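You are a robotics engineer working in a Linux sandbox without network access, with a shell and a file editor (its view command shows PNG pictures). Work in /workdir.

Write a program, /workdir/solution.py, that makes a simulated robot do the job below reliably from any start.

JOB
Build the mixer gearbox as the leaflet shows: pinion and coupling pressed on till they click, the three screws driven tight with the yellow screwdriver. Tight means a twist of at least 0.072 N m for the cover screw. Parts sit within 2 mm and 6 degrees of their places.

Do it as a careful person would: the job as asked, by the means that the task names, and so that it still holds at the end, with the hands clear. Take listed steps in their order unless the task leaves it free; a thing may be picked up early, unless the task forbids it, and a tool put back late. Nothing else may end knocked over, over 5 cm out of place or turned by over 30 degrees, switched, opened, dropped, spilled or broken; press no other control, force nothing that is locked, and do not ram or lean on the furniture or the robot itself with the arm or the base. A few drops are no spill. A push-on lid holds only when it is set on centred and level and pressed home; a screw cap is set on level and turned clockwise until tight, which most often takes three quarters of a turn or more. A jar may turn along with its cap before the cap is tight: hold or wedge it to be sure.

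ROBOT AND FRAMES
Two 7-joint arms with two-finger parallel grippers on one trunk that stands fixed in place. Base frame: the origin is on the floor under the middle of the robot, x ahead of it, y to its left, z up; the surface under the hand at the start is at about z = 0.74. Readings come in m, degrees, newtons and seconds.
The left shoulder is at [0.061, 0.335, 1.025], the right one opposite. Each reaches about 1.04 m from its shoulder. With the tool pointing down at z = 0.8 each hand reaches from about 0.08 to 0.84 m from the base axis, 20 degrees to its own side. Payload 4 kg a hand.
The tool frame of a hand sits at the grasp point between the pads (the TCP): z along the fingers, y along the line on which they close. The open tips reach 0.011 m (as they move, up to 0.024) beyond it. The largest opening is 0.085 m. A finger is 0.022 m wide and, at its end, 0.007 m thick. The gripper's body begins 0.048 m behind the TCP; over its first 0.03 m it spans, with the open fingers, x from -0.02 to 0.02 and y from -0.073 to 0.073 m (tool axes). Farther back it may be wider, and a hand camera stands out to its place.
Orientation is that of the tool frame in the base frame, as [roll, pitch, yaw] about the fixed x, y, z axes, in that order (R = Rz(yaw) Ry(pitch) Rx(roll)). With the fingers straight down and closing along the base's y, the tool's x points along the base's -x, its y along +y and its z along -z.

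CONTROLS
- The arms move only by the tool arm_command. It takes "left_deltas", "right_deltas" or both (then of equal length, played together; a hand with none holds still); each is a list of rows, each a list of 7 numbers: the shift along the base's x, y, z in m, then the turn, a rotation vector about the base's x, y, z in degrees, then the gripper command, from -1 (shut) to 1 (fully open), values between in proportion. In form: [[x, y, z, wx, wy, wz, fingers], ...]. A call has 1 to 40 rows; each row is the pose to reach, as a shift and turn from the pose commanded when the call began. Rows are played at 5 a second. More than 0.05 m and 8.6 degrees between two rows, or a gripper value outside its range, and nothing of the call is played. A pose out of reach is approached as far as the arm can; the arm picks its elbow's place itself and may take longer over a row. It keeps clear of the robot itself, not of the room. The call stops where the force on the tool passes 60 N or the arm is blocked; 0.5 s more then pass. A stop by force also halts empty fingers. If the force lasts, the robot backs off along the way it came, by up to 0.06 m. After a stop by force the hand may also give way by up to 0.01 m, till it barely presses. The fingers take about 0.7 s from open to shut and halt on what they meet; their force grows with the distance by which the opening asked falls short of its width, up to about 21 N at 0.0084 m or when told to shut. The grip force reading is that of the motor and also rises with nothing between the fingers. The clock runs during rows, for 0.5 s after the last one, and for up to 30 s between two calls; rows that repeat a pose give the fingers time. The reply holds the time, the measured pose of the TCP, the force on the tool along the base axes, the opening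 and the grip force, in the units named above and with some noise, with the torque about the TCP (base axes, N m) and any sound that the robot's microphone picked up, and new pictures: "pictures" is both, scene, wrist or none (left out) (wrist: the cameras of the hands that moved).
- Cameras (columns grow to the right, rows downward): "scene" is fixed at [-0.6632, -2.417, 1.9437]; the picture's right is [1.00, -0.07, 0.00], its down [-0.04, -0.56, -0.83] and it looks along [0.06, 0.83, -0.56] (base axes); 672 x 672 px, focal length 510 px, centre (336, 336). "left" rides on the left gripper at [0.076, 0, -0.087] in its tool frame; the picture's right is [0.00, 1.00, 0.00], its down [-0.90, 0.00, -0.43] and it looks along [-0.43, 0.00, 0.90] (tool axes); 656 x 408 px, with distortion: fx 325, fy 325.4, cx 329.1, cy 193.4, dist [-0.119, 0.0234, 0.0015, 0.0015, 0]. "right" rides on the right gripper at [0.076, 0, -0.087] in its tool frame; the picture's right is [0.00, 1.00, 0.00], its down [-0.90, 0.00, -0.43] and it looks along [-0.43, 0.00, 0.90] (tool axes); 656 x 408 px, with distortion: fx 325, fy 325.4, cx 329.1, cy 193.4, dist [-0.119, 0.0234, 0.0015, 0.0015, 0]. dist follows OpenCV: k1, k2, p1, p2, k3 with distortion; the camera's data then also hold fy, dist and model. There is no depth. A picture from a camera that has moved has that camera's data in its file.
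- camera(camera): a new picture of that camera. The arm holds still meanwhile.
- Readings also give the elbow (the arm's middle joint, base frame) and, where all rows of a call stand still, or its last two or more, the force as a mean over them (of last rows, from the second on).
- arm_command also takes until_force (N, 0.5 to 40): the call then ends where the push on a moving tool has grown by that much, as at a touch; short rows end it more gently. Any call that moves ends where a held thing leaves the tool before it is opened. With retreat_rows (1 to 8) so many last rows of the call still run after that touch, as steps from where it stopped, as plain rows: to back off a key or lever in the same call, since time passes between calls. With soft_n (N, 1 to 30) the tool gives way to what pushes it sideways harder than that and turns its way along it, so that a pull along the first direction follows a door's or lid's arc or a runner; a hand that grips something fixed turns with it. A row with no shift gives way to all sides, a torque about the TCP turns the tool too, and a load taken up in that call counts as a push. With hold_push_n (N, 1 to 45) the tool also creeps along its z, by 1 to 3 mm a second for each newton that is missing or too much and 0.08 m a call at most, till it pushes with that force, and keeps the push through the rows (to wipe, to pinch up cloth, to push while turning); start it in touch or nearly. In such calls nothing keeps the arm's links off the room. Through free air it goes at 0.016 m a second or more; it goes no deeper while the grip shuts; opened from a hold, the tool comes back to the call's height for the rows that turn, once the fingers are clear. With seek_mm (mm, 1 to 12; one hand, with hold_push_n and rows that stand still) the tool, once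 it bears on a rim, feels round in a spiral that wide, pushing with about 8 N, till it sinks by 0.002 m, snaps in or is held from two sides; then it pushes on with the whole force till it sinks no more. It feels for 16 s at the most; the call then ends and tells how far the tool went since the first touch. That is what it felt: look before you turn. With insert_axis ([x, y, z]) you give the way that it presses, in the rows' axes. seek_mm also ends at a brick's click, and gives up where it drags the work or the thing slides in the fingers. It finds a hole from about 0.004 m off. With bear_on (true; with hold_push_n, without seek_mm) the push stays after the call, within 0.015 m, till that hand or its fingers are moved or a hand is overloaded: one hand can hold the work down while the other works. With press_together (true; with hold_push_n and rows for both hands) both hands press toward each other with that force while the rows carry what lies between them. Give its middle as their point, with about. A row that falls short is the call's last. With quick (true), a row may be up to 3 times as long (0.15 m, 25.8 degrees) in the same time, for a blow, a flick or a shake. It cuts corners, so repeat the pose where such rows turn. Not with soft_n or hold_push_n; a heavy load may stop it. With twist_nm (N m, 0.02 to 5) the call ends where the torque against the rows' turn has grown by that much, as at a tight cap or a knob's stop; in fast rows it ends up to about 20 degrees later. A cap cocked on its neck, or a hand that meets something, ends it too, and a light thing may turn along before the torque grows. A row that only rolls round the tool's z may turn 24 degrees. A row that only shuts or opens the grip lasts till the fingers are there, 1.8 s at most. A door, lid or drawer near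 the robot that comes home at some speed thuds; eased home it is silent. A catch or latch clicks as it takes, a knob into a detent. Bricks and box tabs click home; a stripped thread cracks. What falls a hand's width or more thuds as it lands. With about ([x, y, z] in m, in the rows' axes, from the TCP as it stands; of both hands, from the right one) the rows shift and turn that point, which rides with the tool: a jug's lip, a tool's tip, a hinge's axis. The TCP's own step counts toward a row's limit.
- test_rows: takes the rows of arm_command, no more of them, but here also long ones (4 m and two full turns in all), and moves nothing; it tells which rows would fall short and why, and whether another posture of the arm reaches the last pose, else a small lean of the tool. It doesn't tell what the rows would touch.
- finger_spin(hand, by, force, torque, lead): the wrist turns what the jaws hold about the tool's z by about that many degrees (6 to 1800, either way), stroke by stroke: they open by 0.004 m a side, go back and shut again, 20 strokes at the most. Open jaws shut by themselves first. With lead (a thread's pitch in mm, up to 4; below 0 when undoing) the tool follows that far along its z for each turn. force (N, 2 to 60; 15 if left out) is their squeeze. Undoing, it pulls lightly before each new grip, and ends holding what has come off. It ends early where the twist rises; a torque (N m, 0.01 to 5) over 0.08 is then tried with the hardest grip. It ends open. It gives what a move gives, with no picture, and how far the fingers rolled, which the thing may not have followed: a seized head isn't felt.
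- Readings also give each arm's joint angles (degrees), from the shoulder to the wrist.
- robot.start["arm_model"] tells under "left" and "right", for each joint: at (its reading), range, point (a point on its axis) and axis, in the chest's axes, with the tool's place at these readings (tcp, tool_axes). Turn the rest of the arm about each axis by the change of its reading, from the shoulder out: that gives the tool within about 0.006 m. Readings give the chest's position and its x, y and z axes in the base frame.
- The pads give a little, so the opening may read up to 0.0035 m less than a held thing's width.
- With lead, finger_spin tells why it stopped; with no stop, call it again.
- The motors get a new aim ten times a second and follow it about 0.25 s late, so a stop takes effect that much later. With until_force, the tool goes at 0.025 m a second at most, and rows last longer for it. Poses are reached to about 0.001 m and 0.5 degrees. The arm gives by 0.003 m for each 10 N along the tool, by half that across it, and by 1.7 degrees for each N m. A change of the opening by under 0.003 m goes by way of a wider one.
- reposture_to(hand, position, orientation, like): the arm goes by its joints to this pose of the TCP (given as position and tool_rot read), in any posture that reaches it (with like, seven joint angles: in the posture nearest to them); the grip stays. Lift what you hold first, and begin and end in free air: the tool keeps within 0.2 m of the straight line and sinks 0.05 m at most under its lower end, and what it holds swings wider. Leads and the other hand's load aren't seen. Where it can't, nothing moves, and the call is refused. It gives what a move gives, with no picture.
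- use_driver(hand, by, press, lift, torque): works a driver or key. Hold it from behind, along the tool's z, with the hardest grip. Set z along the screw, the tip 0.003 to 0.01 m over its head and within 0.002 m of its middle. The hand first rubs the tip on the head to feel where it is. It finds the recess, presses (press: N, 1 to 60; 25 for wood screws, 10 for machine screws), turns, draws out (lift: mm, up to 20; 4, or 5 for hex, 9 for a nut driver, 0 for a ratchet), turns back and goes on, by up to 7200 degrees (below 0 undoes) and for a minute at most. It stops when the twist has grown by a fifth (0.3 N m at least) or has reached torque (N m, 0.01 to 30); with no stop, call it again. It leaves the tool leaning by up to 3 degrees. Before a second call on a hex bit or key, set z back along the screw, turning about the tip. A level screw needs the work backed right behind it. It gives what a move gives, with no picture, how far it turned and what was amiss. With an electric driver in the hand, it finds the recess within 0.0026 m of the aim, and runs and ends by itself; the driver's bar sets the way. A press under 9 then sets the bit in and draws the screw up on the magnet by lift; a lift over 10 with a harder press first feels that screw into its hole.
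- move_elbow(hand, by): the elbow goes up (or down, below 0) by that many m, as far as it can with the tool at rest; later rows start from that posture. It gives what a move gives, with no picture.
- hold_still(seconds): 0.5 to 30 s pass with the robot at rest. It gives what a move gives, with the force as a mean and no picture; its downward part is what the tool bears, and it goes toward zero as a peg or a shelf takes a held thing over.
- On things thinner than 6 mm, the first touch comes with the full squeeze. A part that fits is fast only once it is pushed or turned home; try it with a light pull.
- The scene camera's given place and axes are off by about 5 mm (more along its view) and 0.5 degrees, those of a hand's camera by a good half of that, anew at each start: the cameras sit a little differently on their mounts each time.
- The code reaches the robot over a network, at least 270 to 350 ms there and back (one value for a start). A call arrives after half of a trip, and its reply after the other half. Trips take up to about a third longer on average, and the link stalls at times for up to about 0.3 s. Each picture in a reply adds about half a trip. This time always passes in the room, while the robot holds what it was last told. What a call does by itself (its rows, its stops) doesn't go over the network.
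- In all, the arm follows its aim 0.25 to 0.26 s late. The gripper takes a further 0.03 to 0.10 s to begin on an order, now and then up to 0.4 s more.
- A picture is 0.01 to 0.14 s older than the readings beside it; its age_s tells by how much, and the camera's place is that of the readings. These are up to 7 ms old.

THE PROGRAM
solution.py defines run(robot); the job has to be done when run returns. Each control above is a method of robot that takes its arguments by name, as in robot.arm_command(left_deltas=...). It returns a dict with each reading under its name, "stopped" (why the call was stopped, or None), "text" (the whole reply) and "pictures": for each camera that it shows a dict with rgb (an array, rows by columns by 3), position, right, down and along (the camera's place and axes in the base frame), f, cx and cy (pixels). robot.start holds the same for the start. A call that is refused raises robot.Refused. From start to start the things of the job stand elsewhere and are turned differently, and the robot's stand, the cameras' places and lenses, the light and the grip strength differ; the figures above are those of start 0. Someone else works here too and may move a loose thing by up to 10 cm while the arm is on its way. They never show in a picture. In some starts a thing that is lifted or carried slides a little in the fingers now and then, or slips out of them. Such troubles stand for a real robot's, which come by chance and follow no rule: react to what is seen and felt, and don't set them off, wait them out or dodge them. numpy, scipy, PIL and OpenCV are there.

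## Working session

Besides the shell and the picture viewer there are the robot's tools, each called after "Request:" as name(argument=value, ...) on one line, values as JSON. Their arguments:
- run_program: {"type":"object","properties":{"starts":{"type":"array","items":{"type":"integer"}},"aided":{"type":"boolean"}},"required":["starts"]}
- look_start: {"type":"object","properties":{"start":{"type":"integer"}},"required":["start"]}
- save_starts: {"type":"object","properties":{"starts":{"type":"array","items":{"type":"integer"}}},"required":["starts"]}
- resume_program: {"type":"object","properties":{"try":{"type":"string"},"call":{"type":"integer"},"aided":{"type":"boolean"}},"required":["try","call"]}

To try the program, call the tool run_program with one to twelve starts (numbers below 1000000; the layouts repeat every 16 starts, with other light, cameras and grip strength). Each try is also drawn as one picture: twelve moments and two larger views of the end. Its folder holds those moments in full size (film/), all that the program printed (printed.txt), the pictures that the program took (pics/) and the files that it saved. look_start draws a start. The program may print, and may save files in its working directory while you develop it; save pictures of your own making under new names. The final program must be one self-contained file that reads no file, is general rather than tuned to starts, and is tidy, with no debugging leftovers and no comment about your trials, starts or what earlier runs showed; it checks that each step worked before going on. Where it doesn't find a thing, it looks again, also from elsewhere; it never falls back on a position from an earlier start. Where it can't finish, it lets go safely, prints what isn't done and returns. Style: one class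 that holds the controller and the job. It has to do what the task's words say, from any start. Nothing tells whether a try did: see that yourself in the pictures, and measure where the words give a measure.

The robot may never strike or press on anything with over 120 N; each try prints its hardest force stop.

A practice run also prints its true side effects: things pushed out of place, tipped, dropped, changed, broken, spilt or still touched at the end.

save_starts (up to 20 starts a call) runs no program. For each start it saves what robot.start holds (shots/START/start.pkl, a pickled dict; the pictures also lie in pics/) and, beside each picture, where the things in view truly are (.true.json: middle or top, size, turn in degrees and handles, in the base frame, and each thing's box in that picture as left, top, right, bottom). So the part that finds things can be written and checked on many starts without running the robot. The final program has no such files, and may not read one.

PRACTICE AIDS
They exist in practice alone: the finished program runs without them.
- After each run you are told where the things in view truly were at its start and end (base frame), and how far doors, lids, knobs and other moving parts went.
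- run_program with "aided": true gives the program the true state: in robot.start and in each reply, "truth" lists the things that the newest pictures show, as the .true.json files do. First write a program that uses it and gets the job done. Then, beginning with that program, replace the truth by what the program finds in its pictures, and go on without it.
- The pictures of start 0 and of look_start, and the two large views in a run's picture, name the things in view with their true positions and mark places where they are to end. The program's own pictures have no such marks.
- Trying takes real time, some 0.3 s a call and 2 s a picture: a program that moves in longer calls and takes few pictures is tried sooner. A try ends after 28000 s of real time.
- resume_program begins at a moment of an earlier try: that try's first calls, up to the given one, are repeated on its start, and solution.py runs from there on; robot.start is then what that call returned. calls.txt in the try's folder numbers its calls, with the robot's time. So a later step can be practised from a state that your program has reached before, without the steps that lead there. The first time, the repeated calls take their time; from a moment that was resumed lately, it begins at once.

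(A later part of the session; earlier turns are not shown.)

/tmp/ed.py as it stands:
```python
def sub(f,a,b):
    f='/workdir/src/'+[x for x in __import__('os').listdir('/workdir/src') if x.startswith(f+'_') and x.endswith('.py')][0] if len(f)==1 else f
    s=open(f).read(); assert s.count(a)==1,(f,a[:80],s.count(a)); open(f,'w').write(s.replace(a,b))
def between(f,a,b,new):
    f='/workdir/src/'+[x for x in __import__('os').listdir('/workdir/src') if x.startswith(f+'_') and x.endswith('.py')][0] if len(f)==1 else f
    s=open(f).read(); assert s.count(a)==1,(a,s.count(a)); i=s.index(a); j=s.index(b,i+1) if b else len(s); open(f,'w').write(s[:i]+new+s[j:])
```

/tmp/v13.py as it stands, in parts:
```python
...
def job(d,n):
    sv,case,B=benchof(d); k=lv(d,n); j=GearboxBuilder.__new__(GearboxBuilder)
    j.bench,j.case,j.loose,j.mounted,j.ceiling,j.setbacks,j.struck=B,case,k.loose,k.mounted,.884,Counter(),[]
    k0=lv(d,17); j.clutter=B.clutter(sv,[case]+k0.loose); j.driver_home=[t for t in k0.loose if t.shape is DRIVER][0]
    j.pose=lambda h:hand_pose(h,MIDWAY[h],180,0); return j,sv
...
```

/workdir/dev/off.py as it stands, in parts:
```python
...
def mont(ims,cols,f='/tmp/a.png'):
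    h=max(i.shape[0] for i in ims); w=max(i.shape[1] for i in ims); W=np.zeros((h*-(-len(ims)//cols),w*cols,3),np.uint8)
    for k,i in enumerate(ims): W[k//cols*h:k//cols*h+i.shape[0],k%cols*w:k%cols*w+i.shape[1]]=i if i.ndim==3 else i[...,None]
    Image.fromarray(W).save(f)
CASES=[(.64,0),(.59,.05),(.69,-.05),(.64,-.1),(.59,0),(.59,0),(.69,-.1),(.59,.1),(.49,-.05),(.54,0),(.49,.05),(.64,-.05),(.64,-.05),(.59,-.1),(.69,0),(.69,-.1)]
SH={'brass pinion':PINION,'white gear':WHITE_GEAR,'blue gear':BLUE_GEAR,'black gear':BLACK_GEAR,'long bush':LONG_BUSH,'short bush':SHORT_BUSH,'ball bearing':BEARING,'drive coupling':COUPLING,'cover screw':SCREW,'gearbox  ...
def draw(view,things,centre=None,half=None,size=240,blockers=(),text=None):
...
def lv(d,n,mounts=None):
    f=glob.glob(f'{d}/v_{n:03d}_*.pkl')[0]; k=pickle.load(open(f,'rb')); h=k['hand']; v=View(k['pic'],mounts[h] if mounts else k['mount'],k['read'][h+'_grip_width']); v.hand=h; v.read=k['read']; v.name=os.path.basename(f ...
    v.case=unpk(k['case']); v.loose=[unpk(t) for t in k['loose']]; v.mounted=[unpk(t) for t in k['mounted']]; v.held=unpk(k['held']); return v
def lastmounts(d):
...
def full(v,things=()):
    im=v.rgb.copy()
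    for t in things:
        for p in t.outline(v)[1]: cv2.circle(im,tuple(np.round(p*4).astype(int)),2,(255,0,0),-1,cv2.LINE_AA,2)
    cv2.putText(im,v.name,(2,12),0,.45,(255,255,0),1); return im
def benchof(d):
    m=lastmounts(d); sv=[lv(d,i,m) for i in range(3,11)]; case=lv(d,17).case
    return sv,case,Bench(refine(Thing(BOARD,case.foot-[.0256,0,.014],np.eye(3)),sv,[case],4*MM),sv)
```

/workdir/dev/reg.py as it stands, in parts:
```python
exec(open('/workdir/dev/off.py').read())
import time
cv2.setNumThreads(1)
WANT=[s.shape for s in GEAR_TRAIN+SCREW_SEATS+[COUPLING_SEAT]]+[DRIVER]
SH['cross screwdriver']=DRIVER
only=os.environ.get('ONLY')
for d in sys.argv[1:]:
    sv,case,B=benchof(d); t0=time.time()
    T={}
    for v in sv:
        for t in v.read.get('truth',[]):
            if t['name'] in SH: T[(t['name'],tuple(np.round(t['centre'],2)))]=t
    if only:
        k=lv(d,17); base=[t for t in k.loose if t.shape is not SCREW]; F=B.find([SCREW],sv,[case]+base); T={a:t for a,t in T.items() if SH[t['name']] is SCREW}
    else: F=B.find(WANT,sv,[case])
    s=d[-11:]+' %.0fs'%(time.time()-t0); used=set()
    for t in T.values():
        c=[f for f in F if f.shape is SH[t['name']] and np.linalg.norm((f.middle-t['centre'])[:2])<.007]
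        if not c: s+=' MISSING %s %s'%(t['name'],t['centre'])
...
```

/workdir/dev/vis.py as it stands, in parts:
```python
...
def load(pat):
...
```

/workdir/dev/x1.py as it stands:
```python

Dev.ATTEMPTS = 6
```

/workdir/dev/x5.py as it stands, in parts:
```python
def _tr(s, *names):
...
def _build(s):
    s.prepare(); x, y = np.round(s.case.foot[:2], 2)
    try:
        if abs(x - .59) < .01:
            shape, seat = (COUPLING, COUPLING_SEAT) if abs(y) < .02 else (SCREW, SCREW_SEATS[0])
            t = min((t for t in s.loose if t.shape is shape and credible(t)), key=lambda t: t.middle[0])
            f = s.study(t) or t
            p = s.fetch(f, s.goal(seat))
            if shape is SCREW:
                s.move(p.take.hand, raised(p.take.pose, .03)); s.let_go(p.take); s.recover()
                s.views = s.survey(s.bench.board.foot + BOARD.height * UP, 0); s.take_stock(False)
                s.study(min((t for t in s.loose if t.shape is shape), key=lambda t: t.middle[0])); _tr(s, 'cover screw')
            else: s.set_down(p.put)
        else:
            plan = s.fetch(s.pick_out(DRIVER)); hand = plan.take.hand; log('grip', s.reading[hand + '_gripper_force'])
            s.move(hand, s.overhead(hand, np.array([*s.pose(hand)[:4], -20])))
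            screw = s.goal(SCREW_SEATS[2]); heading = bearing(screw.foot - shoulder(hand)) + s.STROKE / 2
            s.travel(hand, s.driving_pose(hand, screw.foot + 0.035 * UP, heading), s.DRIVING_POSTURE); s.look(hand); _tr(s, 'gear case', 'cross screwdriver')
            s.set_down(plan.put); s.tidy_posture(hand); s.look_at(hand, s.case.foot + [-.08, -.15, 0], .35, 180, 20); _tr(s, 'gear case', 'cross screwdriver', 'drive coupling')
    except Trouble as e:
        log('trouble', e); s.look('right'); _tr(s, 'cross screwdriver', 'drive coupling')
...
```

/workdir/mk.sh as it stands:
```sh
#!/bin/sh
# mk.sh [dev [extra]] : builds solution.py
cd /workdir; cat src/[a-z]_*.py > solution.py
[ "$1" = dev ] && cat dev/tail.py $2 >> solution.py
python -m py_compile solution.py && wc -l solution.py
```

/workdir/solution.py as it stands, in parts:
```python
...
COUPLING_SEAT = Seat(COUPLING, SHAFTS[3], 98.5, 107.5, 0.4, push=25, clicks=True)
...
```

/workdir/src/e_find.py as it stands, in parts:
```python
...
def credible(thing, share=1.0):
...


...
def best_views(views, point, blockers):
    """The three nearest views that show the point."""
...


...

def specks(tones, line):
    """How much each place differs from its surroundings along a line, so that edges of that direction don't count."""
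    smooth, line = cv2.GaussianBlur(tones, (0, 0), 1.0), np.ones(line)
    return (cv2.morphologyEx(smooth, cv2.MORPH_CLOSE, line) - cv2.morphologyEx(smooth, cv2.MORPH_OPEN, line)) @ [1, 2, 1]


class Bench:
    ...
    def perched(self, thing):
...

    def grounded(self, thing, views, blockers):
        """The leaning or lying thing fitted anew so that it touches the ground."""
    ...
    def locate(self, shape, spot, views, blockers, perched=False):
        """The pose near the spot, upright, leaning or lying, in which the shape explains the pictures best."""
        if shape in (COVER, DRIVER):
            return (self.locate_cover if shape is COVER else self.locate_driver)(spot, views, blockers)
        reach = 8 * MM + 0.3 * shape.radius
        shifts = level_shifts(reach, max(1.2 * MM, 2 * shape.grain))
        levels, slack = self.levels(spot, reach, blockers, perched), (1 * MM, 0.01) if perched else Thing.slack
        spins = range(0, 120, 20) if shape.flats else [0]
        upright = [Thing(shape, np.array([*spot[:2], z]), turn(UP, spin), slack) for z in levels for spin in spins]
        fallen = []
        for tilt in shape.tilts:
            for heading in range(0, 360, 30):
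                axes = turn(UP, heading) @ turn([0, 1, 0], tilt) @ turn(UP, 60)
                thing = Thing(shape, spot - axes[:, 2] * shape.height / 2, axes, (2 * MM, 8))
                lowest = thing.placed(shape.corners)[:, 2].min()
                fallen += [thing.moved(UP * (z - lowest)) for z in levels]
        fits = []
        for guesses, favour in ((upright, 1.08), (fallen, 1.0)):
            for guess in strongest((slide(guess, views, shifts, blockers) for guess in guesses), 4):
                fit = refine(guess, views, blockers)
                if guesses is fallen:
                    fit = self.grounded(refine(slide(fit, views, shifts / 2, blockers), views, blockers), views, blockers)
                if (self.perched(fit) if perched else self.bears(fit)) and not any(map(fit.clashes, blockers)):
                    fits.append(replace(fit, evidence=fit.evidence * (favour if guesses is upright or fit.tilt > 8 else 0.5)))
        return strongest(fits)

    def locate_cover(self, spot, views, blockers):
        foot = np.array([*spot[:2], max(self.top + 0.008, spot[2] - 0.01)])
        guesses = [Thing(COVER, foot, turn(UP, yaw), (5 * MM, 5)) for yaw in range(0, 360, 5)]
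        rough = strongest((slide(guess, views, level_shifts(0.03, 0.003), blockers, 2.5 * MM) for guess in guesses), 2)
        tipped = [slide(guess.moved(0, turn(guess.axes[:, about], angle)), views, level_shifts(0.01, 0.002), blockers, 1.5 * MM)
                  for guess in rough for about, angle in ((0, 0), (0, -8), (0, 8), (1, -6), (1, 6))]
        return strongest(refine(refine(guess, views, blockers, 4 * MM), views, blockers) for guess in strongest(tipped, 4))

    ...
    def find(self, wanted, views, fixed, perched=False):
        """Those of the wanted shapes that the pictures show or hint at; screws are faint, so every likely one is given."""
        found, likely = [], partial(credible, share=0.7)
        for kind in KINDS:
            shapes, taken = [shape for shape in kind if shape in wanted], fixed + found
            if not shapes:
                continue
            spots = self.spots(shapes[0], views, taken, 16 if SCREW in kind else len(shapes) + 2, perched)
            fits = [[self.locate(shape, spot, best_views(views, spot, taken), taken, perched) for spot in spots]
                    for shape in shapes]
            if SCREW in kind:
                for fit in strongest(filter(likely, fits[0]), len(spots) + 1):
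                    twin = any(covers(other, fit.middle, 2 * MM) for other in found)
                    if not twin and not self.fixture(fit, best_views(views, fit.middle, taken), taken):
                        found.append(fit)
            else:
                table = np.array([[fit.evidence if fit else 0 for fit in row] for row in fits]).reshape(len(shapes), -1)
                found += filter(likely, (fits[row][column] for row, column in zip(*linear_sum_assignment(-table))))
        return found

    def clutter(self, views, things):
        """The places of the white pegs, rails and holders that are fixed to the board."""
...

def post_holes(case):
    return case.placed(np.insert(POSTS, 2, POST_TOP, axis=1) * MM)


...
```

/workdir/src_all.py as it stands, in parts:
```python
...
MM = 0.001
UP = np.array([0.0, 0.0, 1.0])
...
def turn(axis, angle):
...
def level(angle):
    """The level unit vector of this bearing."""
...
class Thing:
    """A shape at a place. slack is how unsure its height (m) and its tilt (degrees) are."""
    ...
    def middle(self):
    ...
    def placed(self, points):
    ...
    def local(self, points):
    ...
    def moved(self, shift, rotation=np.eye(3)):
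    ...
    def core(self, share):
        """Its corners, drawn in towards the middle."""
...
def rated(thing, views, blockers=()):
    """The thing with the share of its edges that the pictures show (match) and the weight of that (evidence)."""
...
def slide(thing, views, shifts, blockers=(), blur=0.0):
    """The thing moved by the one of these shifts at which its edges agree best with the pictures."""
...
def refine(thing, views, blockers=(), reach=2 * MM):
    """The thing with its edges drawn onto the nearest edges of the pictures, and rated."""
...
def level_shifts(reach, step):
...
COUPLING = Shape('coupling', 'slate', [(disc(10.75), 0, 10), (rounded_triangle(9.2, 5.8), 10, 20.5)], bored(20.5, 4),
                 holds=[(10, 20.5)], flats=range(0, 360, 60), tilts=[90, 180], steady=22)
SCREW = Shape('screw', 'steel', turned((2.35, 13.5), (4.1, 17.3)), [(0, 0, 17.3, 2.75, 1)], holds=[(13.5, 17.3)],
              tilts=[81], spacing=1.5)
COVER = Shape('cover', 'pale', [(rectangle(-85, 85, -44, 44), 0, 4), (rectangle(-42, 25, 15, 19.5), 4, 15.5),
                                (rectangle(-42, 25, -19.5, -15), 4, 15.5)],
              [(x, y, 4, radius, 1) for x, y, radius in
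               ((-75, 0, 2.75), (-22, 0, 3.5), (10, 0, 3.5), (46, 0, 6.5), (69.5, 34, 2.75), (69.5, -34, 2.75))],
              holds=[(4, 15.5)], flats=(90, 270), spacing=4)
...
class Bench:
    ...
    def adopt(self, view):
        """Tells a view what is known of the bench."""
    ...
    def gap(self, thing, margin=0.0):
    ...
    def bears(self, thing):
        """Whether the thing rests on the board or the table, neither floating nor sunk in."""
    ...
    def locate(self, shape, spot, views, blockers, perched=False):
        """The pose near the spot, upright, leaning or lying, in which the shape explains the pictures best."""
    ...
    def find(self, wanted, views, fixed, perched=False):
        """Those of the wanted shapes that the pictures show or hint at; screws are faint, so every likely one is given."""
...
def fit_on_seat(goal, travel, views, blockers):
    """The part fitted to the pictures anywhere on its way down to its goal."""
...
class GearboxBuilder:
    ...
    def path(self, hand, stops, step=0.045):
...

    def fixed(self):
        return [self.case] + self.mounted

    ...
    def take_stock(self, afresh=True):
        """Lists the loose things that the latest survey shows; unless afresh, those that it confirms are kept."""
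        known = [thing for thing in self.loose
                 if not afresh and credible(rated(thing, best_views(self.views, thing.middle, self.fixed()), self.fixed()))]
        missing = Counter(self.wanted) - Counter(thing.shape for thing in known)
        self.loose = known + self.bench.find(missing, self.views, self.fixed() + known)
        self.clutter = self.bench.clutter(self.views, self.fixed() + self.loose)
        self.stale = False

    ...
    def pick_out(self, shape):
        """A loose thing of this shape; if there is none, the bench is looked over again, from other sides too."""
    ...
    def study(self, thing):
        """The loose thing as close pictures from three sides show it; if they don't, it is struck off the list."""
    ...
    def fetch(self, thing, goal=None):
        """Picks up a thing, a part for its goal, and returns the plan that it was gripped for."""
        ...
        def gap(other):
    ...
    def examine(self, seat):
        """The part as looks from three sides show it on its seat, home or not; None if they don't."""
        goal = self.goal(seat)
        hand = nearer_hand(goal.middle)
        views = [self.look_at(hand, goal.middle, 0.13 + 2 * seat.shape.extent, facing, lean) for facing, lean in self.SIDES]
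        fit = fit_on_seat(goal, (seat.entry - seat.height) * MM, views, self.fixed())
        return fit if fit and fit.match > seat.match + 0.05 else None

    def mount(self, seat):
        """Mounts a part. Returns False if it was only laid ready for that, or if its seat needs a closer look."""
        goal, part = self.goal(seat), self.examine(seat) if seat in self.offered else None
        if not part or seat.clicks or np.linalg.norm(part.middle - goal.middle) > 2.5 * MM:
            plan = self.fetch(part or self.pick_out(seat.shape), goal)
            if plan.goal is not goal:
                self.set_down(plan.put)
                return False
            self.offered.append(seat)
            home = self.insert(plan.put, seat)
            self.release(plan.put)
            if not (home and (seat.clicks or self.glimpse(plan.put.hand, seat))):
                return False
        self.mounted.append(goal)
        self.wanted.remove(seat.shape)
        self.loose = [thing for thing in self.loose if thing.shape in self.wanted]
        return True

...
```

```bash
cd /workdir; cat runs/032_start1012/log.txt | cut -c1-220; cat runs/032_start1015/log.txt | cut -c1-260; cat > /tmp/c1.py <<'E'
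exec(open('/workdir/dev/off.py').read())
d='/workdir/runs/032_start1012'; sv,case,B=benchof(d); m=lastmounts(d); vs=[lv(d,i,m) for i in (17,18,19)]; [B.adopt(v) for v in vs]
t=[t for t in vs[0].loose if t.shape is COUPLING][0]; others=[case]+[o for o in vs[0].loose if o is not t]
print([q for q in vs[0].read['truth'] if 'coupl' in q['name']])
print(t.middle,t.axis,t.tilt,B.gap(t,3*MM),B.gap(t,-3*MM),B.bears(t),B.table_edge,B.board.local(t.middle))
f=B.locate(COUPLING,t.middle,vs,others); print(f.middle,f.tilt,f.match,f.evidence)
g=refine(slide(t,vs,level_shifts(.005,.001),others),vs,others); print(g.middle,g.tilt,g.match,g.evidence,B.bears(g),B.gap(g,3*MM),B.gap(g,-3*MM))
COUPLING.tilts=[90]; h=B.locate(COUPLING,t.middle,vs,others); print(h.middle,h.tilt,h.match,h.evidence)
mont([draw(v,x,size=300) for x in (f,g,h) for v in vs],3)
E
python /tmp/c1.py
```

```text
case [590.1   1.1 754.1] err [0.1 1.1 0.1] tilt 0/0 27
stock cover(34,-230)31 river(-130,-266)t86_14  gear(-158,101)16  gear(122,273)12  gear(-67,315)17 aring(134,-26)18 inion(15,318)5  bush(8,-113)10  bush(-184,-194)9 pling(-224,50)t89_7 screw(-85,-146)7 screw(-199,-82)t80_
   studied v19 coupling at [-224.6   50.    -3. ] was e7.2 t89: m0.22 e4.3 err [1.2 4.4 1.7] tilt 175/90 REJECTED
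   seen v20 coupling m0.53 e8.6 err [-0.   3.1  1.1] tilt 89/90
   grasp l29/-20 w 28.1/27.5 open 42 held [-14.4   0.2  23.7] plan [-14.2   0.2  24.2] q [  0  35 -76 122  66  57  82]
     #46 t152 reposture_to l {} [ 519.9  269.4 1029.3] F [-0.3, 1.5, 0.6] T [0.05, 0.01, 0.01] w28.1 q [-12  25 -31  81  13  78 -19]  []
     #49 t161 arm_command l {'until_force': 1.5} [641.8 155.4 778.6] F [0.5, -0.5, 1.4] T [-0.04, -0.01, 0.01] w28.1 q [-22  95 -68  37  10  88 108] stopped in row 9 (left hand): the force on the tool changed by as much 
   set down l87/65 [641.4 155.7 778. ]
END t166 rt181
case [590.8  99.8 754.6] err [ 0.8 -0.2  0.6] tilt 0/0 25
stock cover(35,-230)30 river(-130,-267)t86_13  gear(-206,161)t12_13  gear(-126,21)15  gear(113,171)18 aring(-181,-104)19 inion(-83,113)8  bush(101,-177)9  bush(-14,199)8 pling(108,-127)13 screw(-49,-113)6 screw(-91,-259)6 screw(-213,-65)6 screw(73,-317)t82_3
   studied v19 screw at [-213.7  -65.8   -5.4] was e5.9 t0: m0.50 e8.6 err [ 0.2 -0.2  0.2] tilt 0/0 
   seen v20 screw m0.45 e4.1 err [ 0.4 -0.1  0.2] tilt 0/0
   grasp l243/0 w 9.2/8.2 open 22 held [-0.4  0.  35.6] plan [-0.   0.  34.7] q [ 21  28 -31 100  17  57 -79]
Traceback (most recent call last):
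  File "solution.py", line 2155, in run
    try: job.build()
         ~~~~~~~~~^^
  File "solution.py", line 2181, in _build
    s.views = s.survey(s.bench.board.foot + BOARD.height * UP, 0); s.take_stock(False)
                                                                   ~~~~~~~~~~~~^^^^^^^
  File "solution.py", line 2119, in f
    if after: after(self, r, *a)
              ~~~~~^^^^^^^^^^^^^
TypeError: <lambda>() takes 2 positional arguments but 3 were given

END t152 rt182
[{'name': 'drive coupling', 'centre': [0.365, 0.048, 0.75], 'size': [0.026, 0.028, 0.021], 'yaw': -104.0, 'tilt': 90, 'foot_top_z': [0.731, 0.768]}]
[0.3655 0.0511 0.7511] [-0.9625  0.2707  0.0167] 89.04047118298809 0.00012240719529710287 0.00012240719529710287 True -0.202 [-0.2001  0.0504  0.011 ]
[0.3665 0.0508 0.7504] 4.663824016916596e-05 0.21746508003315784 3.9776440766113086
[0.3654 0.0506 0.7511] 89.04185364259317 0.4588372639902292 11.173324523755399 True 3.197434885993111e-05 3.197434885993111e-05
[0.3654 0.0506 0.7509] 89.2144985125789 0.46520889392351333 11.364218980700912
```

```bash
cd /workdir; cp -r src /tmp/src_030; cat > /tmp/e1.py <<'E'
exec(open('/tmp/ed.py').read())
between('e','''        fallen = []
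        for tilt in shape.tilts:''','''    def locate_cover(''','''        groups = [upright] + [[toppled(shape, spot, z, tilt, heading) for z in levels for heading in range(0, 360, 30)]
                              for tilt in shape.tilts]
        fits = []
        for guesses in groups:
            for guess in strongest((slide(guess, views, shifts, blockers) for guess in guesses), 4 if len(groups) < 4 else 2):
                fit = refine(guess, views, blockers)
                if guesses is not upright:
                    fit = self.grounded(refine(slide(fit, views, shifts / 2, blockers), views, blockers), views, blockers)
                if (self.perched(fit) if perched else self.bears(fit)) and not any(map(fit.clashes, blockers)):
                    favour = 1.08 if guesses is upright else 1.0 if fit.tilt > 8 else 0.5
                    fits.append(replace(fit, evidence=fit.evidence * favour))
        return strongest(fits)

''')
sub('e','''def specks(tones, line):''','''def toppled(shape, spot, height, tilt, heading):
    """The shape at the spot, tilted towards the heading, with its lowest point at this height."""
    axes = turn(UP, heading) @ turn([0, 1, 0], tilt) @ turn(UP, 60)
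    thing = Thing(shape, spot - axes[:, 2] * shape.height / 2, axes, (2 * MM, 8))
    return thing.moved(UP * (height - thing.placed(shape.corners)[:, 2].min()))


def specks(tones, line):''')
sub('e','''zip(*linear_sum_assignment(-table))))
''','''zip(*linear_sum_assignment(-table))))
            for view in views:
                view.tensors.clear()
''')
sub('e','''def post_holes(case):''','''def displaced(thing, views):
    """The case or its cover where the pictures show it, if that is clearly not where it was; else None."""
    views = best_views(views, thing.middle, ())
    stayed = refine(thing, views)
    guesses = [replace(thing.moved(0, turn(UP, yaw)), slack=(3 * MM, 2)) for yaw in range(-20, 21, 4)]
    rough = strongest((slide(guess, views, level_shifts(0.1, 0.004), (), 3 * MM) for guess in guesses), 3)
    fit = strongest(refine(refine(guess, views, (), 5 * MM), views) for guess in rough)
    away = np.linalg.norm(fit.core(1) - thing.core(1), axis=1).max()
    return fit if credible(fit) and fit.evidence > 1.3 * stayed.evidence and away > 3 * MM else None


def post_holes(case):''')
sub('g','''    def fixed(self):''','''    def track_case(self, views):
        """Follows the case, with all that is mounted on it, if the pictures show that it has been moved."""
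        was = replace(next((thing for thing in self.mounted if thing.shape is COVER), self.case))
        now = displaced(was, views)
        for thing in self.fixed() if now else ():
            thing.foot, thing.axes = now.placed(was.local(thing.foot)), now.axes @ was.axes.T @ thing.axes

    def fixed(self):''')
E
cat /tmp/ed.py; python /tmp/e1.py; grep -n "def locate_cover" -B22 src/e_find.py | head -60
cat > /tmp/c2.py <<'E'
exec(open('/workdir/dev/off.py').read())
import time,re
cv2.setNumThreads(1)
rng=np.random.default_rng(0)
for d in sys.argv[1:]:
    m=lastmounts(d); fs=sorted(glob.glob(d+'/v_*.pkl')); sets=[]; i=0
    while i<len(fs):
        n=8 if 'survey' in fs[i] else 3 if 'examine' in fs[i] else 0
        if n: sets.append([int(os.path.basename(f)[2:5]) for f in fs[i:i+n]])
        i+=n or 1
    for st in sets[:1]+sets[1:][-3:]:
        vs=[lv(d,i,m) for i in st]; k=vs[0] if st[0]>16 else lv(d,17)
        t=next((x for x in k.mounted if x.shape is COVER),k.case); t0=time.time()
        r=displaced(t,vs); b=best_views(vs,t.middle,()); s=refine(t,b)
        out='%s v%d n%d %s mounted %d m%.2f e%.1f d%.1f %.1fs false:%s |'%(d[-7:],st[0],len(st),t.shape.name,len(k.mounted),s.match,s.evidence,np.linalg.norm(s.core(1)-t.core(1),axis=1).max()*1000,time.time()-t0,r is not None)
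        for dist in (.006,.033,.08):
            w=t.moved(dist*level(rng.choice([0,90,180,270,rng.uniform(0,360)])),turn(UP,rng.uniform(-8,8)*(dist>.01))); r=displaced(w,vs)
            out+=' %s'%(r and '%.1f(m%.2f)'%(np.linalg.norm(r.core(1)-t.core(1),axis=1).max()*1000,refine(w,b).match))
        print(out,flush=True)
E
ls -d runs/02[5-9]* | tr '\n' ' '; (timeout 200 python /tmp/c2.py runs/025_start21 runs/025_start20 > /tmp/o1.txt 2>&1 &  timeout 200 python /tmp/c2.py runs/026_start40 runs/026_start44 > /tmp/o2.txt 2>&1; wait); cat /tmp/o1.txt /tmp/o2.txt
```

```text
def sub(f,a,b):
    f='/workdir/src/'+[x for x in __import__('os').listdir('/workdir/src') if x.startswith(f+'_') and x.endswith('.py')][0] if len(f)==1 else f
    s=open(f).read(); assert s.count(a)==1,(f,a[:80],s.count(a)); open(f,'w').write(s.replace(a,b))
def between(f,a,b,new):
    f='/workdir/src/'+[x for x in __import__('os').listdir('/workdir/src') if x.startswith(f+'_') and x.endswith('.py')][0] if len(f)==1 else f
    s=open(f).read(); assert s.count(a)==1,(a,s.count(a)); i=s.index(a); j=s.index(b,i+1) if b else len(s); open(f,'w').write(s[:i]+new+s[j:])
179-    def locate(self, shape, spot, views, blockers, perched=False):
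180-        """The pose near the spot, upright, leaning or lying, in which the shape explains the pictures best."""
181-        if shape in (COVER, DRIVER):
182-            return (self.locate_cover if shape is COVER else self.locate_driver)(spot, views, blockers)
183-        reach = 8 * MM + 0.3 * shape.radius
184-        shifts = level_shifts(reach, max(1.2 * MM, 2 * shape.grain))
185-        levels, slack = self.levels(spot, reach, blockers, perched), (1 * MM, 0.01) if perched else Thing.slack
186-        spins = range(0, 120, 20) if shape.flats else [0]
187-        upright = [Thing(shape, np.array([*spot[:2], z]), turn(UP, spin), slack) for z in levels for spin in spins]
188-        groups = [upright] + [[toppled(shape, spot, z, tilt, heading) for z in levels for heading in range(0, 360, 30)]
189-                              for tilt in shape.tilts]
190-        fits = []
191-        for guesses in groups:
192-            for guess in strongest((slide(guess, views, shifts, blockers) for guess in guesses), 4 if len(groups) < 4 else 2):
193-                fit = refine(guess, views, blockers)
194-                if guesses is not upright:
195-                    fit = self.grounded(refine(slide(fit, views, shifts / 2, blockers), views, blockers), views, blockers)
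196-                if (self.perched(fit) if perched else self.bears(fit)) and not any(map(fit.clashes, blockers)):
197-                    favour = 1.08 if guesses is upright else 1.0 if fit.tilt > 8 else 0.5
198-                    fits.append(replace(fit, evidence=fit.evidence * favour))
199-        return strongest(fits)
200-
201:    def locate_cover(self, spot, views, blockers):
runs/025_start17 runs/025_start19 runs/025_start20 runs/025_start21 runs/025_start22 runs/025_start24 runs/025_start25 runs/025_start26 runs/025_start27 runs/025_start28 runs/025_start29 runs/025_start31 runs/026_start32 runs/026_start33 runs/026_start34 runs/026_start35 runs/026_start36 runs/026_start37 runs/026_start38 runs/026_start39 runs/026_start40 runs/026_start44 runs/026_start45 runs/026_start47 runs/027_start39 runs/028_start48 runs/028_start49 runs/028_start55 runs/028_start58 runs/029_start48 runs/029_start50 runs/029_start51 runs/029_start63 start21 v3 n8 case mounted 0 m0.38 e14.9 d0.4 3.3s false:True | 3.2(m0.12) 3.5(m0.09) 2.7(m0.05)
start21 v68 n8 cover mounted 11 m0.58 e25.9 d1.3 2.2s false:False | 1.8(m0.40) 1.8(m0.08) 1.8(m0.05)
start21 v76 n8 cover mounted 11 m0.59 e26.7 d1.1 2.3s false:False | 1.7(m0.22) 1.6(m0.07) 1.7(m0.05)
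start21 v84 n8 cover mounted 11 m0.59 e26.7 d1.3 2.3s false:False | 1.5(m0.23) None 1.4(m0.06)
start20 v3 n8 case mounted 0 m0.33 e12.4 d0.5 3.5s false:True | 3.5(m0.22) 3.9(m0.15) 2.9(m0.07)
start20 v60 n8 cover mounted 9 m0.65 e30.1 d1.3 2.1s false:False | 1.4(m0.33) 1.4(m0.34) 1.4(m0.16)
start20 v72 n8 cover mounted 9 m0.63 e28.3 d1.5 2.5s false:False | 2.0(m0.44) 2.0(m0.33) 2.0(m0.07)
start20 v84 n8 cover mounted 9 m0.64 e29.7 d1.1 2.4s false:False | 1.3(m0.45) 1.3(m0.03) None
start40 v3 n8 case mounted 0 m0.41 e16.4 d0.7 3.5s false:False | 3.4(m0.15) 3.6(m0.08) None
start40 v147 n8 case mounted 5 m0.33 e15.4 d1.0 4.3s false:True | 2.9(m0.21) 3.0(m0.10) 2.9(m0.07)
start40 v155 n8 case mounted 5 m0.33 e12.3 d0.5 3.2s false:True | 4.9(m0.17) 5.3(m0.05) 4.8(m0.04)
start40 v163 n8 case mounted 5 m0.34 e15.6 d0.6 5.7s false:False | 2.4(m0.17) 2.4(m0.09) 2.2(m0.05)
start44 v3 n8 case mounted 0 m0.40 e15.7 d0.7 3.7s false:False | 2.9(m0.21) 3.7(m0.17) 10.1(m0.06)
start44 v98 n8 case mounted 4 m0.39 e16.8 d0.7 1.6s false:False | 2.2(m0.15) 2.2(m0.16) 2.2(m0.14)
start44 v106 n8 case mounted 4 m0.33 e11.9 d0.3 1.6s false:True | 4.9(m0.16) 3.7(m0.12) 4.8(m0.06)
start44 v114 n8 case mounted 4 m0.38 e17.6 d0.7 2.1s false:False | 2.4(m0.17) 2.4(m0.06) 2.5(m0.03)
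```

```bash
cd /workdir; ls runs/030_start1016 runs/030_start1016/film | head -50; grep -rn -i "gear case\|gearbox cover" runs/030_start1016/*.txt runs/030_start1016/*.json 2>/dev/null | cut -c1-600 | head; python - <<'E'
import json,glob
for f in glob.glob('/workdir/runs/030_start1016/*.json'):
    k=json.load(open(f)); print(f,type(k), list(k)[:5] if isinstance(k,dict) else len(k))
    if isinstance(k,dict):
        for a,b in k.items():
            if isinstance(b,list): print(a,[q for q in b if isinstance(q,dict) and ('case' in q.get('name','') or 'gearbox' in q.get('name',''))])
E
```

```text
runs/030_start1016:
calls.txt
film.png
printed.txt
solution.pyls: cannot access 'runs/030_start1016/film': No such file or directory
```

```bash
cd /workdir; cat > /tmp/e2.py <<'E'
exec(open('/tmp/ed.py').read())
between('e','''def displaced(thing, views):''','''def post_holes(case):''','''def displaced(thing, views):
    """The case or its cover where the pictures show it, if that is clearly not where it was; else None."""
    views = best_views(views, thing.middle, ())
    guesses = (thing.moved(0, turn(UP, yaw)) for yaw in range(-20, 21, 4))
    rough = strongest((slide(guess, views, level_shifts(0.1, 0.003), (), 2 * MM) for guess in guesses), 5)
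    fit = strongest(refine(refine(guess, views, (), 4 * MM), views) for guess in rough)
    away = np.linalg.norm(fit.core(1) - thing.core(1), axis=1).max()
    return fit if credible(fit, 0.9) and fit.evidence > 2 * rated(thing, views).evidence and away > 4 * MM else None


''')
E
python /tmp/e2.py; sed -i 's/s=refine(t,b)/s=rated(t,b)/; s/refine(w,b).match/rated(w,b).evidence/' /tmp/c2.py
(timeout 280 python /tmp/c2.py runs/025_start21 runs/025_start20 runs/029_start48 runs/028_start55 > /tmp/o1.txt 2>&1 &  timeout 280 python /tmp/c2.py runs/026_start40 runs/026_start44 runs/029_start50 runs/029_start63 > /tmp/o2.txt 2>&1; wait); cat /tmp/o1.txt /tmp/o2.txt
```

```text
start21 v3 n8 case mounted 0 m0.38 e15.0 d0.0 4.5s false:False | 0.4(m0.80) 0.7(m-1.31) 0.3(m-3.11)
start21 v68 n8 cover mounted 11 m0.41 e16.6 d0.0 3.3s false:False | 1.3(m8.49) 1.4(m-1.23) 1.3(m-4.48)
start21 v76 n8 cover mounted 11 m0.43 e17.9 d0.0 3.5s false:False | 1.1(m4.13) 1.4(m-3.62) 1.1(m-3.89)
start21 v84 n8 cover mounted 11 m0.44 e18.3 d0.0 3.4s false:False | 1.3(m2.99) None 1.3(m-3.29)
start20 v3 n8 case mounted 0 m0.33 e12.3 d0.0 4.9s false:False | 0.5(m0.91) 0.8(m0.62) 0.4(m-2.76)
start20 v60 n8 cover mounted 9 m0.43 e17.8 d0.0 3.1s false:False | 1.3(m1.32) 1.3(m6.53) 1.3(m-0.20)
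start20 v72 n8 cover mounted 9 m0.42 e17.4 d0.0 3.1s false:False | 1.6(m13.67) 1.6(m0.48) 1.6(m-3.42)
start20 v84 n8 cover mounted 9 m0.34 e13.1 d0.0 3.1s false:False | 1.1(m3.49) 1.1(m-4.31) None
start48 v3 n8 case mounted 0 m0.39 e15.4 d0.0 4.3s false:False | 0.6(m-1.19) 0.6(m-2.96) 0.4(m-2.67)
start48 v169 n8 cover mounted 11 m0.39 e16.2 d0.0 3.0s false:False | 1.5(m0.89) 1.5(m4.36) 1.5(m-0.94)
start48 v179 n3 cover mounted 11 m0.32 e16.5 d0.0 4.8s false:False | 1.4(m-0.97) 1.4(m7.21) 14.3(m-4.71)
start48 v182 n8 cover mounted 11 m0.39 e15.8 d0.0 3.0s false:False | 1.5(m4.28) 1.5(m-1.35) 1.5(m-4.24)
start55 v3 n8 case mounted 0 m0.33 e12.0 d0.0 5.3s false:False | 0.5(m0.10) 1.2(m-3.61) 1.5(m-2.89)
start55 v105 n8 cover mounted 10 m0.40 e16.7 d0.0 3.1s false:False | 2.3(m3.12) 2.3(m1.27) 2.4(m-2.40)
start55 v118 n8 cover mounted 11 m0.40 e16.2 d0.0 2.9s false:False | 2.1(m10.90) 2.0(m1.01) None
start55 v127 n8 cover mounted 11 m0.44 e18.3 d0.0 3.1s false:False | 1.9(m-0.45) 12.6(m1.29) 1.9(m-4.29)
start40 v3 n8 case mounted 0 m0.38 e15.1 d0.0 4.4s false:False | 0.7(m2.56) 0.9(m-0.82) None
start40 v147 n8 case mounted 5 m0.33 e14.9 d0.0 6.9s false:False | 1.2(m4.75) 0.7(m-0.02) 1.3(m-2.09)
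start40 v155 n8 case mounted 5 m0.32 e11.7 d0.0 4.5s false:False | 0.6(m2.01) 0.6(m-2.73) 0.6(m-3.57)
start40 v163 n8 case mounted 5 m0.34 e15.3 d0.0 7.2s false:False | 0.8(m3.28) 0.8(m-1.99) 0.8(m-3.07)
start44 v3 n8 case mounted 0 m0.38 e15.0 d0.0 4.9s false:False | 0.6(m3.35) 0.7(m2.10) 0.5(m-3.19)
start44 v98 n8 case mounted 4 m0.35 e14.6 d0.0 5.8s false:False | 0.7(m1.43) 0.9(m1.92) 0.9(m1.66)
start44 v106 n8 case mounted 4 m0.32 e11.7 d0.0 4.7s false:False | 0.4(m1.95) 2.3(m-1.21) 1.3(m-2.31)
start44 v114 n8 case mounted 4 m0.37 e16.9 d0.0 6.0s false:False | 0.7(m4.11) 0.7(m-3.01) 1.1(m-4.36)
start50 v3 n8 case mounted 0 m0.31 e11.5 d0.0 5.2s false:False | 0.6(m-1.00) 1.6(m-2.72) 0.9(m-3.60)
start50 v237 n8 cover mounted 10 m0.49 e22.3 d0.0 3.0s false:False | 1.7(m3.13) 1.7(m5.56) 1.9(m-3.46)
start50 v262 n8 cover mounted 10 m0.16 e3.3 d0.0 2.8s false:False | None None None
start50 v273 n8 cover mounted 10 m0.16 e3.2 d0.0 2.2s false:False | None None None
start63 v3 n8 case mounted 0 m0.39 e15.6 d0.0 1.9s false:False | 0.5(m3.03) 0.7(m-4.09) 0.6(m-3.19)
start63 v131 n8 case mounted 3 m0.34 e12.7 d0.0 2.1s false:False | 1.1(m1.20) 0.5(m-1.18) 0.6(m-0.78)
start63 v142 n3 case mounted 3 m0.33 e14.9 d0.0 2.9s false:False | 0.8(m4.35) 0.8(m-3.09) 0.8(m-5.34)
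```

```bash
cd /workdir; cat > /tmp/e3.py <<'E'
exec(open('/tmp/ed.py').read())
between('e','''def displaced(thing, views):''','''def post_holes(case):''','''def displaced(thing, views):
    """The case or its cover where the pictures show it, if that is clearly not where it was; else None."""
    views = best_views(views, thing.middle, ())
    stayed = rated(thing, views)
    if credible(stayed):
        return None
    guesses = [thing.moved(0, turn(UP, yaw)) for yaw in range(-20, 21, 4)]
    for reach, step in ((0.1, 0.003), (0.03, 0.002)):
        guesses = strongest((slide(guess, views, level_shifts(reach, step), (), 0.7 * step) for guess in guesses), 6)
    fit = strongest(refine(refine(guess, views, (), 4 * MM), views) for guess in guesses)
    away = np.linalg.norm(fit.core(1) - thing.core(1), axis=1).max()
    return fit if credible(fit, 0.9) and fit.evidence > 2 * stayed.evidence and away > 4 * MM else None


''')
sub('g','''        known = [thing for thing in self.loose
''','''        self.track_case(self.views)
        known = [thing for thing in self.loose
''')
sub('g','''        fit = fit_on_seat(goal, (seat.entry - seat.height) * MM, views, self.fixed())''','''        self.track_case(views)
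        fit = fit_on_seat(self.goal(seat), (seat.entry - seat.height) * MM, views, self.fixed())''')
sub('g','''        goal, part = self.goal(seat), self.examine(seat) if seat in self.offered else None
        if not part or seat.clicks or np.linalg.norm(part.middle - goal.middle) > 2.5 * MM:
            plan = self.fetch(part or self.pick_out(seat.shape), goal)
''','''        part = self.examine(seat) if seat in self.offered else None
        if not part or seat.clicks or np.linalg.norm(part.middle - self.goal(seat).middle) > 2.5 * MM:
            part, goal = part or self.pick_out(seat.shape), self.goal(seat)
            plan = self.fetch(part, goal)
''')
sub('g','''        self.mounted.append(goal)''','''        self.mounted.append(self.goal(seat))''')
E
python /tmp/e3.py; python /tmp/c1.py
cat > /tmp/c3.py <<'E'
exec(open('/workdir/dev/off.py').read())
import time
d='/workdir/runs/032_start1015'; sv,case,B=benchof(d); m=lastmounts(d); print([os.path.basename(f) for f in sorted(glob.glob(d+'/v_*'))][16:])
vs=[lv(d,i,m) for i in range(21,29)]; [B.adopt(v) for v in vs]
print({str(q) for v in vs for q in v.read.get('truth',[]) if 'cover screw' in q['name']})
base=[t for t in vs[0].loose if t.shape is not SCREW]
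F=B.find([SCREW],vs,[case]+base)
for f in F: print(f.middle,f.tilt,f.match,f.evidence)
mont([full(v,F) for v in vs[:4]],2)
E
python /tmp/c3.py
```

```text
[{'name': 'drive coupling', 'centre': [0.365, 0.048, 0.75], 'size': [0.026, 0.028, 0.021], 'yaw': -104.0, 'tilt': 90, 'foot_top_z': [0.731, 0.768]}]
[0.3655 0.0511 0.7511] [-0.9625  0.2707  0.0167] 89.04047118298809 0.00012240719529710287 0.00012240719529710287 True -0.202 [-0.2001  0.0504  0.011 ]
[0.3654 0.0506 0.7509] 89.2144985125789 0.46520889392351333 11.364218980700912
[0.3654 0.0506 0.7511] 89.04185364259317 0.4588372639902292 11.173324523755399 True 3.197434885993111e-05 3.197434885993111e-05
[0.3654 0.0506 0.7509] 89.2144985125789 0.46520889392351333 11.364218980700912
['v_017_study.pkl', 'v_018_study.pkl', 'v_019_study.pkl', 'v_020_fetch-relocate.pkl', 'v_021_survey.pkl', 'v_022_survey.pkl', 'v_023_survey.pkl', 'v_024_survey.pkl', 'v_025_survey.pkl', 'v_026_survey.pkl', 'v_027_survey.pkl', 'v_028_survey.pkl']
{"{'name': 'cover screw', 'centre': [0.498, -0.16, 0.763], 'size': [0.009, 0.009, 0.018], 'yaw': -105.0, 'tilt': 0, 'foot_top_z': [0.754, 0.772]}", "{'name': 'cover screw', 'centre': [0.54, -0.013, 0.763], 'size': [0.009, 0.009, 0.018], 'yaw': -168.0, 'tilt': 0, 'foot_top_z': [0.754, 0.772]}", "{'name': 'cover screw', 'centre': [0.371, 0.039, 0.743], 'size': [0.009, 0.009, 0.018], 'yaw': 74.0, 'tilt': 80, 'foot_top_z': [0.736, 0.751]}"}
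[ 0.4992 -0.1605  0.7632] 7.393896667355496e-06 0.49150484066023187 6.644517672107878
[ 0.541  -0.0135  0.7632] 2.8483301522902347e-05 0.43813280512509395 5.8314351805876825
[0.3718 0.0389 0.7448] 76.47485087262869 0.4251707643248734 4.6339399235358
[ 0.5897 -0.2133  0.7581] 84.28126632182897 0.623116186613647 3.788785208740925
[ 0.6126 -0.2123  0.7581] 82.01950145662322 0.4284222837084062 2.844444834892393
[ 0.6637 -0.2187  0.7581] 81.84052910009073 0.3753892372399897 2.705935888722983
[ 0.622  -0.2125  0.7581] 81.64203832661259 0.3833038288034061 2.47083781117705
```

View /tmp/a.png

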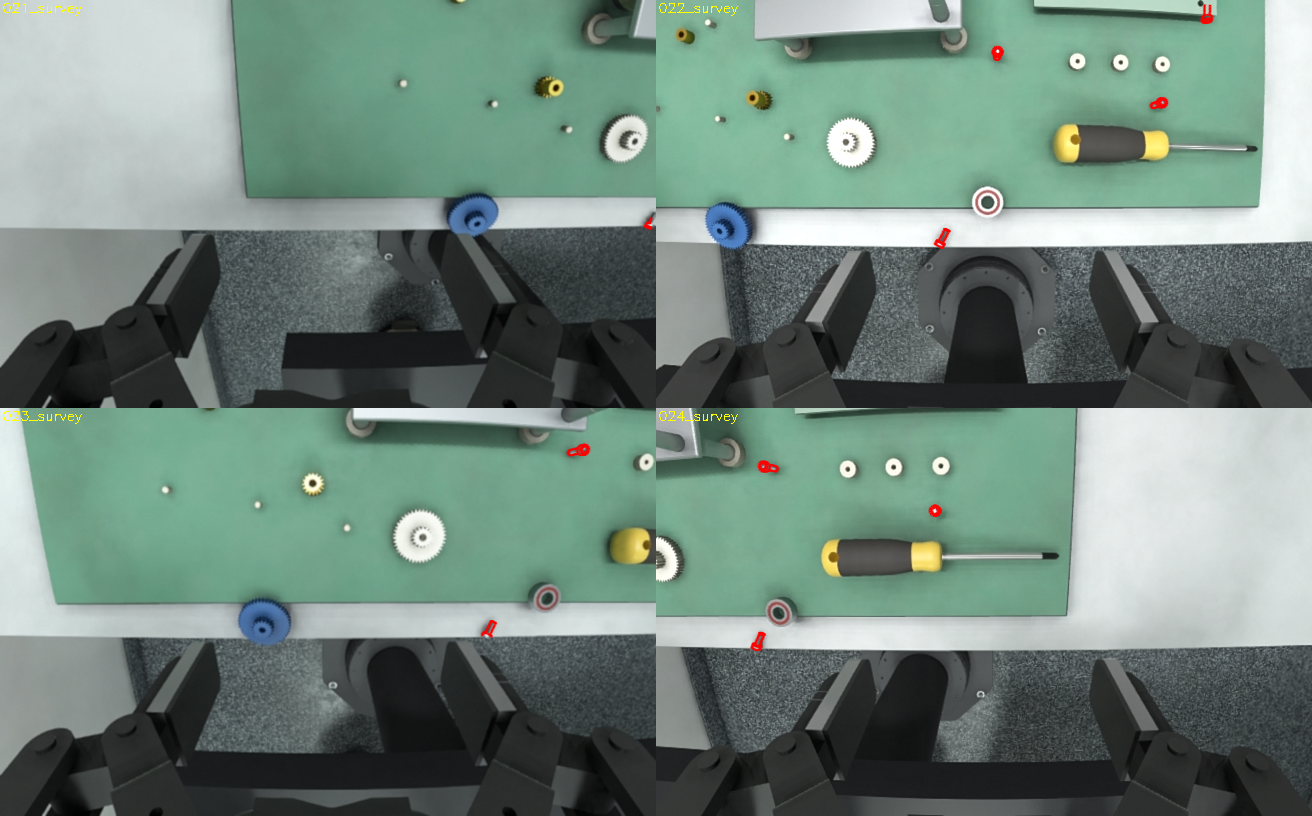

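```bash
cd /workdir; python - <<'E'
exec(open('/tmp/ed.py').read())
sub('/workdir/dev/x5.py','s.take_stock(False)','s.take_stock(afresh=False)')
sub('/workdir/dev/x5.py',"s.study(min((t for t in s.loose if t.shape is shape), key=lambda t: t.middle[0])); _tr(s, 'cover screw')",
"f = s.study(min((t for t in s.loose if t.shape is shape), key=lambda t: t.middle[0])); _tr(s, 'cover screw'); s.fetch(f, s.goal(seat))")
E
./mk.sh dev dev/x5.py; nohup python dev/reg.py runs/026_start3[2-9] runs/026_start40 > /tmp/r1.txt 2>&1 &
```

```text
2221 solution.py
```

Request:
run_program(starts=[1015], aided=true)

```text
start 1015: the program ran to its end; ended at 203 s after 70 calls; force stops 0; side effects: gear screw1 is still touched; picture: runs/033_start1015/film.png
truly, at the start (base frame, m): white gear middle [0.463, 0.122, 0.763], turned -162.0 degrees; blue gear middle [0.383, 0.261, 0.754], turned 110.0 degrees; black gear middle [0.703, 0.271, 0.78], turned 65.0 degrees; long bush middle [0.691, -0.077, 0.763], turned 162.0 degrees; short bush middle [0.575, 0.299, 0.759], turned 154.0 degrees; ball bearing middle [0.408, -0.004, 0.759], turned -112.0 degrees; gearbox cover middle [0.625, -0.13, 0.772], turned -90.0 degrees; brass pinion middle [0.506, 0.213, 0.763], turned 38.0 degrees; cover screw middle [0.54, -0.013, 0.763], turned -168.0 degrees; cover screw middle [0.376, 0.034, 0.749], turned 110.0 degrees; cover screw middle [0.498, -0.16, 0.763], turned -105.0 degrees; drive coupling middle [0.7, -0.028, 0.764], turned 0.0 degrees; cross screwdriver middle [0.46, -0.165, 0.769], turned -90.0 degrees; gear case middle [0.59, 0.1, 0.802], turned -90.0 degrees; green work board middle [0.565, 0.1, 0.752], turned -90.0 degrees
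truly, at the end (base frame, m): white gear middle [0.463, 0.122, 0.763], turned -162.0 degrees; blue gear middle [0.383, 0.261, 0.754], turned 110.0 degrees; black gear middle [0.703, 0.271, 0.78], turned 65.0 degrees; ball bearing middle [0.408, -0.004, 0.759], turned -112.0 degrees; gearbox cover middle [0.625, -0.13, 0.772], turned -90.0 degrees; cover screw middle [0.375, 0.036, 0.893], turned 110.0 degrees; cross screwdriver middle [0.46, -0.165, 0.769], turned -90.0 degrees; gear case middle [0.59, 0.1, 0.802], turned -90.0 degrees; green work board middle [0.565, 0.1, 0.752], turned -90.0 degrees
```

```bash
cd /workdir; cat runs/033_start1015/log.txt | cut -c1-260; cat /tmp/r1.txt; ps aux | grep reg.py | head -2
```

```text
case [590.9  99.8 753.7] err [ 0.9 -0.2 -0.3] tilt 0/0 25
stock cover(35,-230)33 river(-130,-266)t86_13  gear(-206,161)t12_14  gear(-126,21)16  gear(113,171)18 aring(-181,-103)20 inion(-83,113)8  bush(101,-177)10  bush(-14,199)8 pling(108,-128)13 screw(-91,-260)6 screw(-49,-113)6 screw(-213,-65)6
   studied v19 screw at [-213.4  -65.6   -5.4] was e6.1 t0: m0.48 e8.4 err [ 0.2 -0.9 -0.6] tilt 0/0 
   seen v20 screw m0.49 e4.6 err [ 0.3 -0.2 -0.6] tilt 0/0
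   grasp l243/0 w 9.1/8.2 open 22 held [ 0.1  0.  35.9] plan [-0.   0.  34.7] q [ 21  28 -31 100  17  57 -78]
stock cover(35,-230)33 river(-130,-266)t86_13  gear(-206,161)t12_14  gear(-126,21)16  gear(113,171)18 aring(-181,-103)20 inion(-83,113)8  bush(101,-177)10  bush(-14,199)8 pling(108,-128)13 screw(-91,-260)6 screw(-49,-113)6 screw(-213,-61)6 screw(73,-150)t77_4 
   studied v31 screw at [-213.1  -61.8   -5.4] was e5.8 t0: m0.52 e9.1 err [ 0.4  0.2 -0.6] tilt 0/0 
TRUTH [('cover screw', [0.54, -0.013, 0.763], 0), ('cover screw', [0.376, 0.037, 0.749], 0)]
   seen v32 screw m0.46 e4.3 err [ 0.7  0.3 -0.6] tilt 0/0
   grasp l243/0 w 8.9/8.2 open 22 held [-1.2 -0.  33.4] plan [-0.  -0.  34.7] q [ 22  28 -29 100  16  56 -78]
END t203 rt196
026_start32 20s screw m0.45 e6.0 screw m0.39 e4.9 screw m0.41 e5.3
026_start33 19s screw m0.52 e7.3 screw m0.47 e6.3 screw m0.44 e5.8
026_start34 18s screw m0.42 e5.3 screw m0.45 e5.8 screw m0.40 e5.0 FALSE screw [ 711. -307.  758.] m0.29 e2.4
026_start35 18s screw m0.48 e6.3 screw m0.46 e6.0 screw m0.46 e6.2 FALSE screw [ 649. -294.  758.] m0.33 e3.8 FALSE screw [ 585. -287.  759.] m0.26 e2.6
026_start36 21s screw m0.49 e6.6 screw m0.48 e5.5 screw m0.40 e5.0
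026_start37 19s screw m0.47 e6.1 screw m0.49 e6.5 screw m0.50 e6.9
026_start38 20s screw m0.31 e3.3 screw m0.49 e6.6 screw m0.48 e5.8
026_start39 21s screw m0.44 e5.9 screw m0.43 e5.5 screw m0.46 e6.2 FALSE screw [ 589. -218.  758.] m0.48 e4.0
026_start40 22s screw m0.45 e6.0 screw m0.31 e3.5 screw m0.45 e6.0 FALSE screw [ 471. -203.  757.] m0.27 e2.8 FALSE screw [ 497. -317.  757.] m0.29 e2.5
agent     3141  0.0  0.0   4320  2684 ?        S    13:50   0:00 grep reg.py
```

```bash
cd /workdir; ./mk.sh dev dev/x1.py; timeout 250 python dev/mock.py 6 2>&1 | tail -5; python - <<'E'
exec(open('/tmp/v13.py').read().split("if __name__")[0])
d='/workdir/runs/029_start48'; j,sv=job(d,169); m=lastmounts(d)
for st in (range(169,177),range(179,182)):
    vs=[lv(d,i,m) for i in st]; [j.bench.adopt(v) for v in vs]; f0=j.goal(COUPLING_SEAT).foot
    j.track_case(vs); print('unmoved',(j.goal(COUPLING_SEAT).foot-f0)*1000)
    for t in j.fixed(): t.foot=t.foot+[0,.033,0]
    j.track_case(vs); print('moved',(j.goal(COUPLING_SEAT).foot-f0)*1000, j.case.tilt)
E
./mk.sh; cp solution.py /tmp/final_b.py; python -m pyflakes solution.py
```

```text
2198 solution.py
Trouble: the screwdriver is not in the fingers as it should be.
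Trouble: the arm cannot change its posture.
Trouble: the screwdriver is not in the fingers as it should be.
The gearbox is built.
unmoved [0. 0. 0.]
moved [0.84   0.8642 0.0149] 0.006654182212676068
unmoved [0. 0. 0.]
moved [ 0. 33.  0.] 0.006654182212676068
2106 solution.py
python3.13: No module named pyflakes
```

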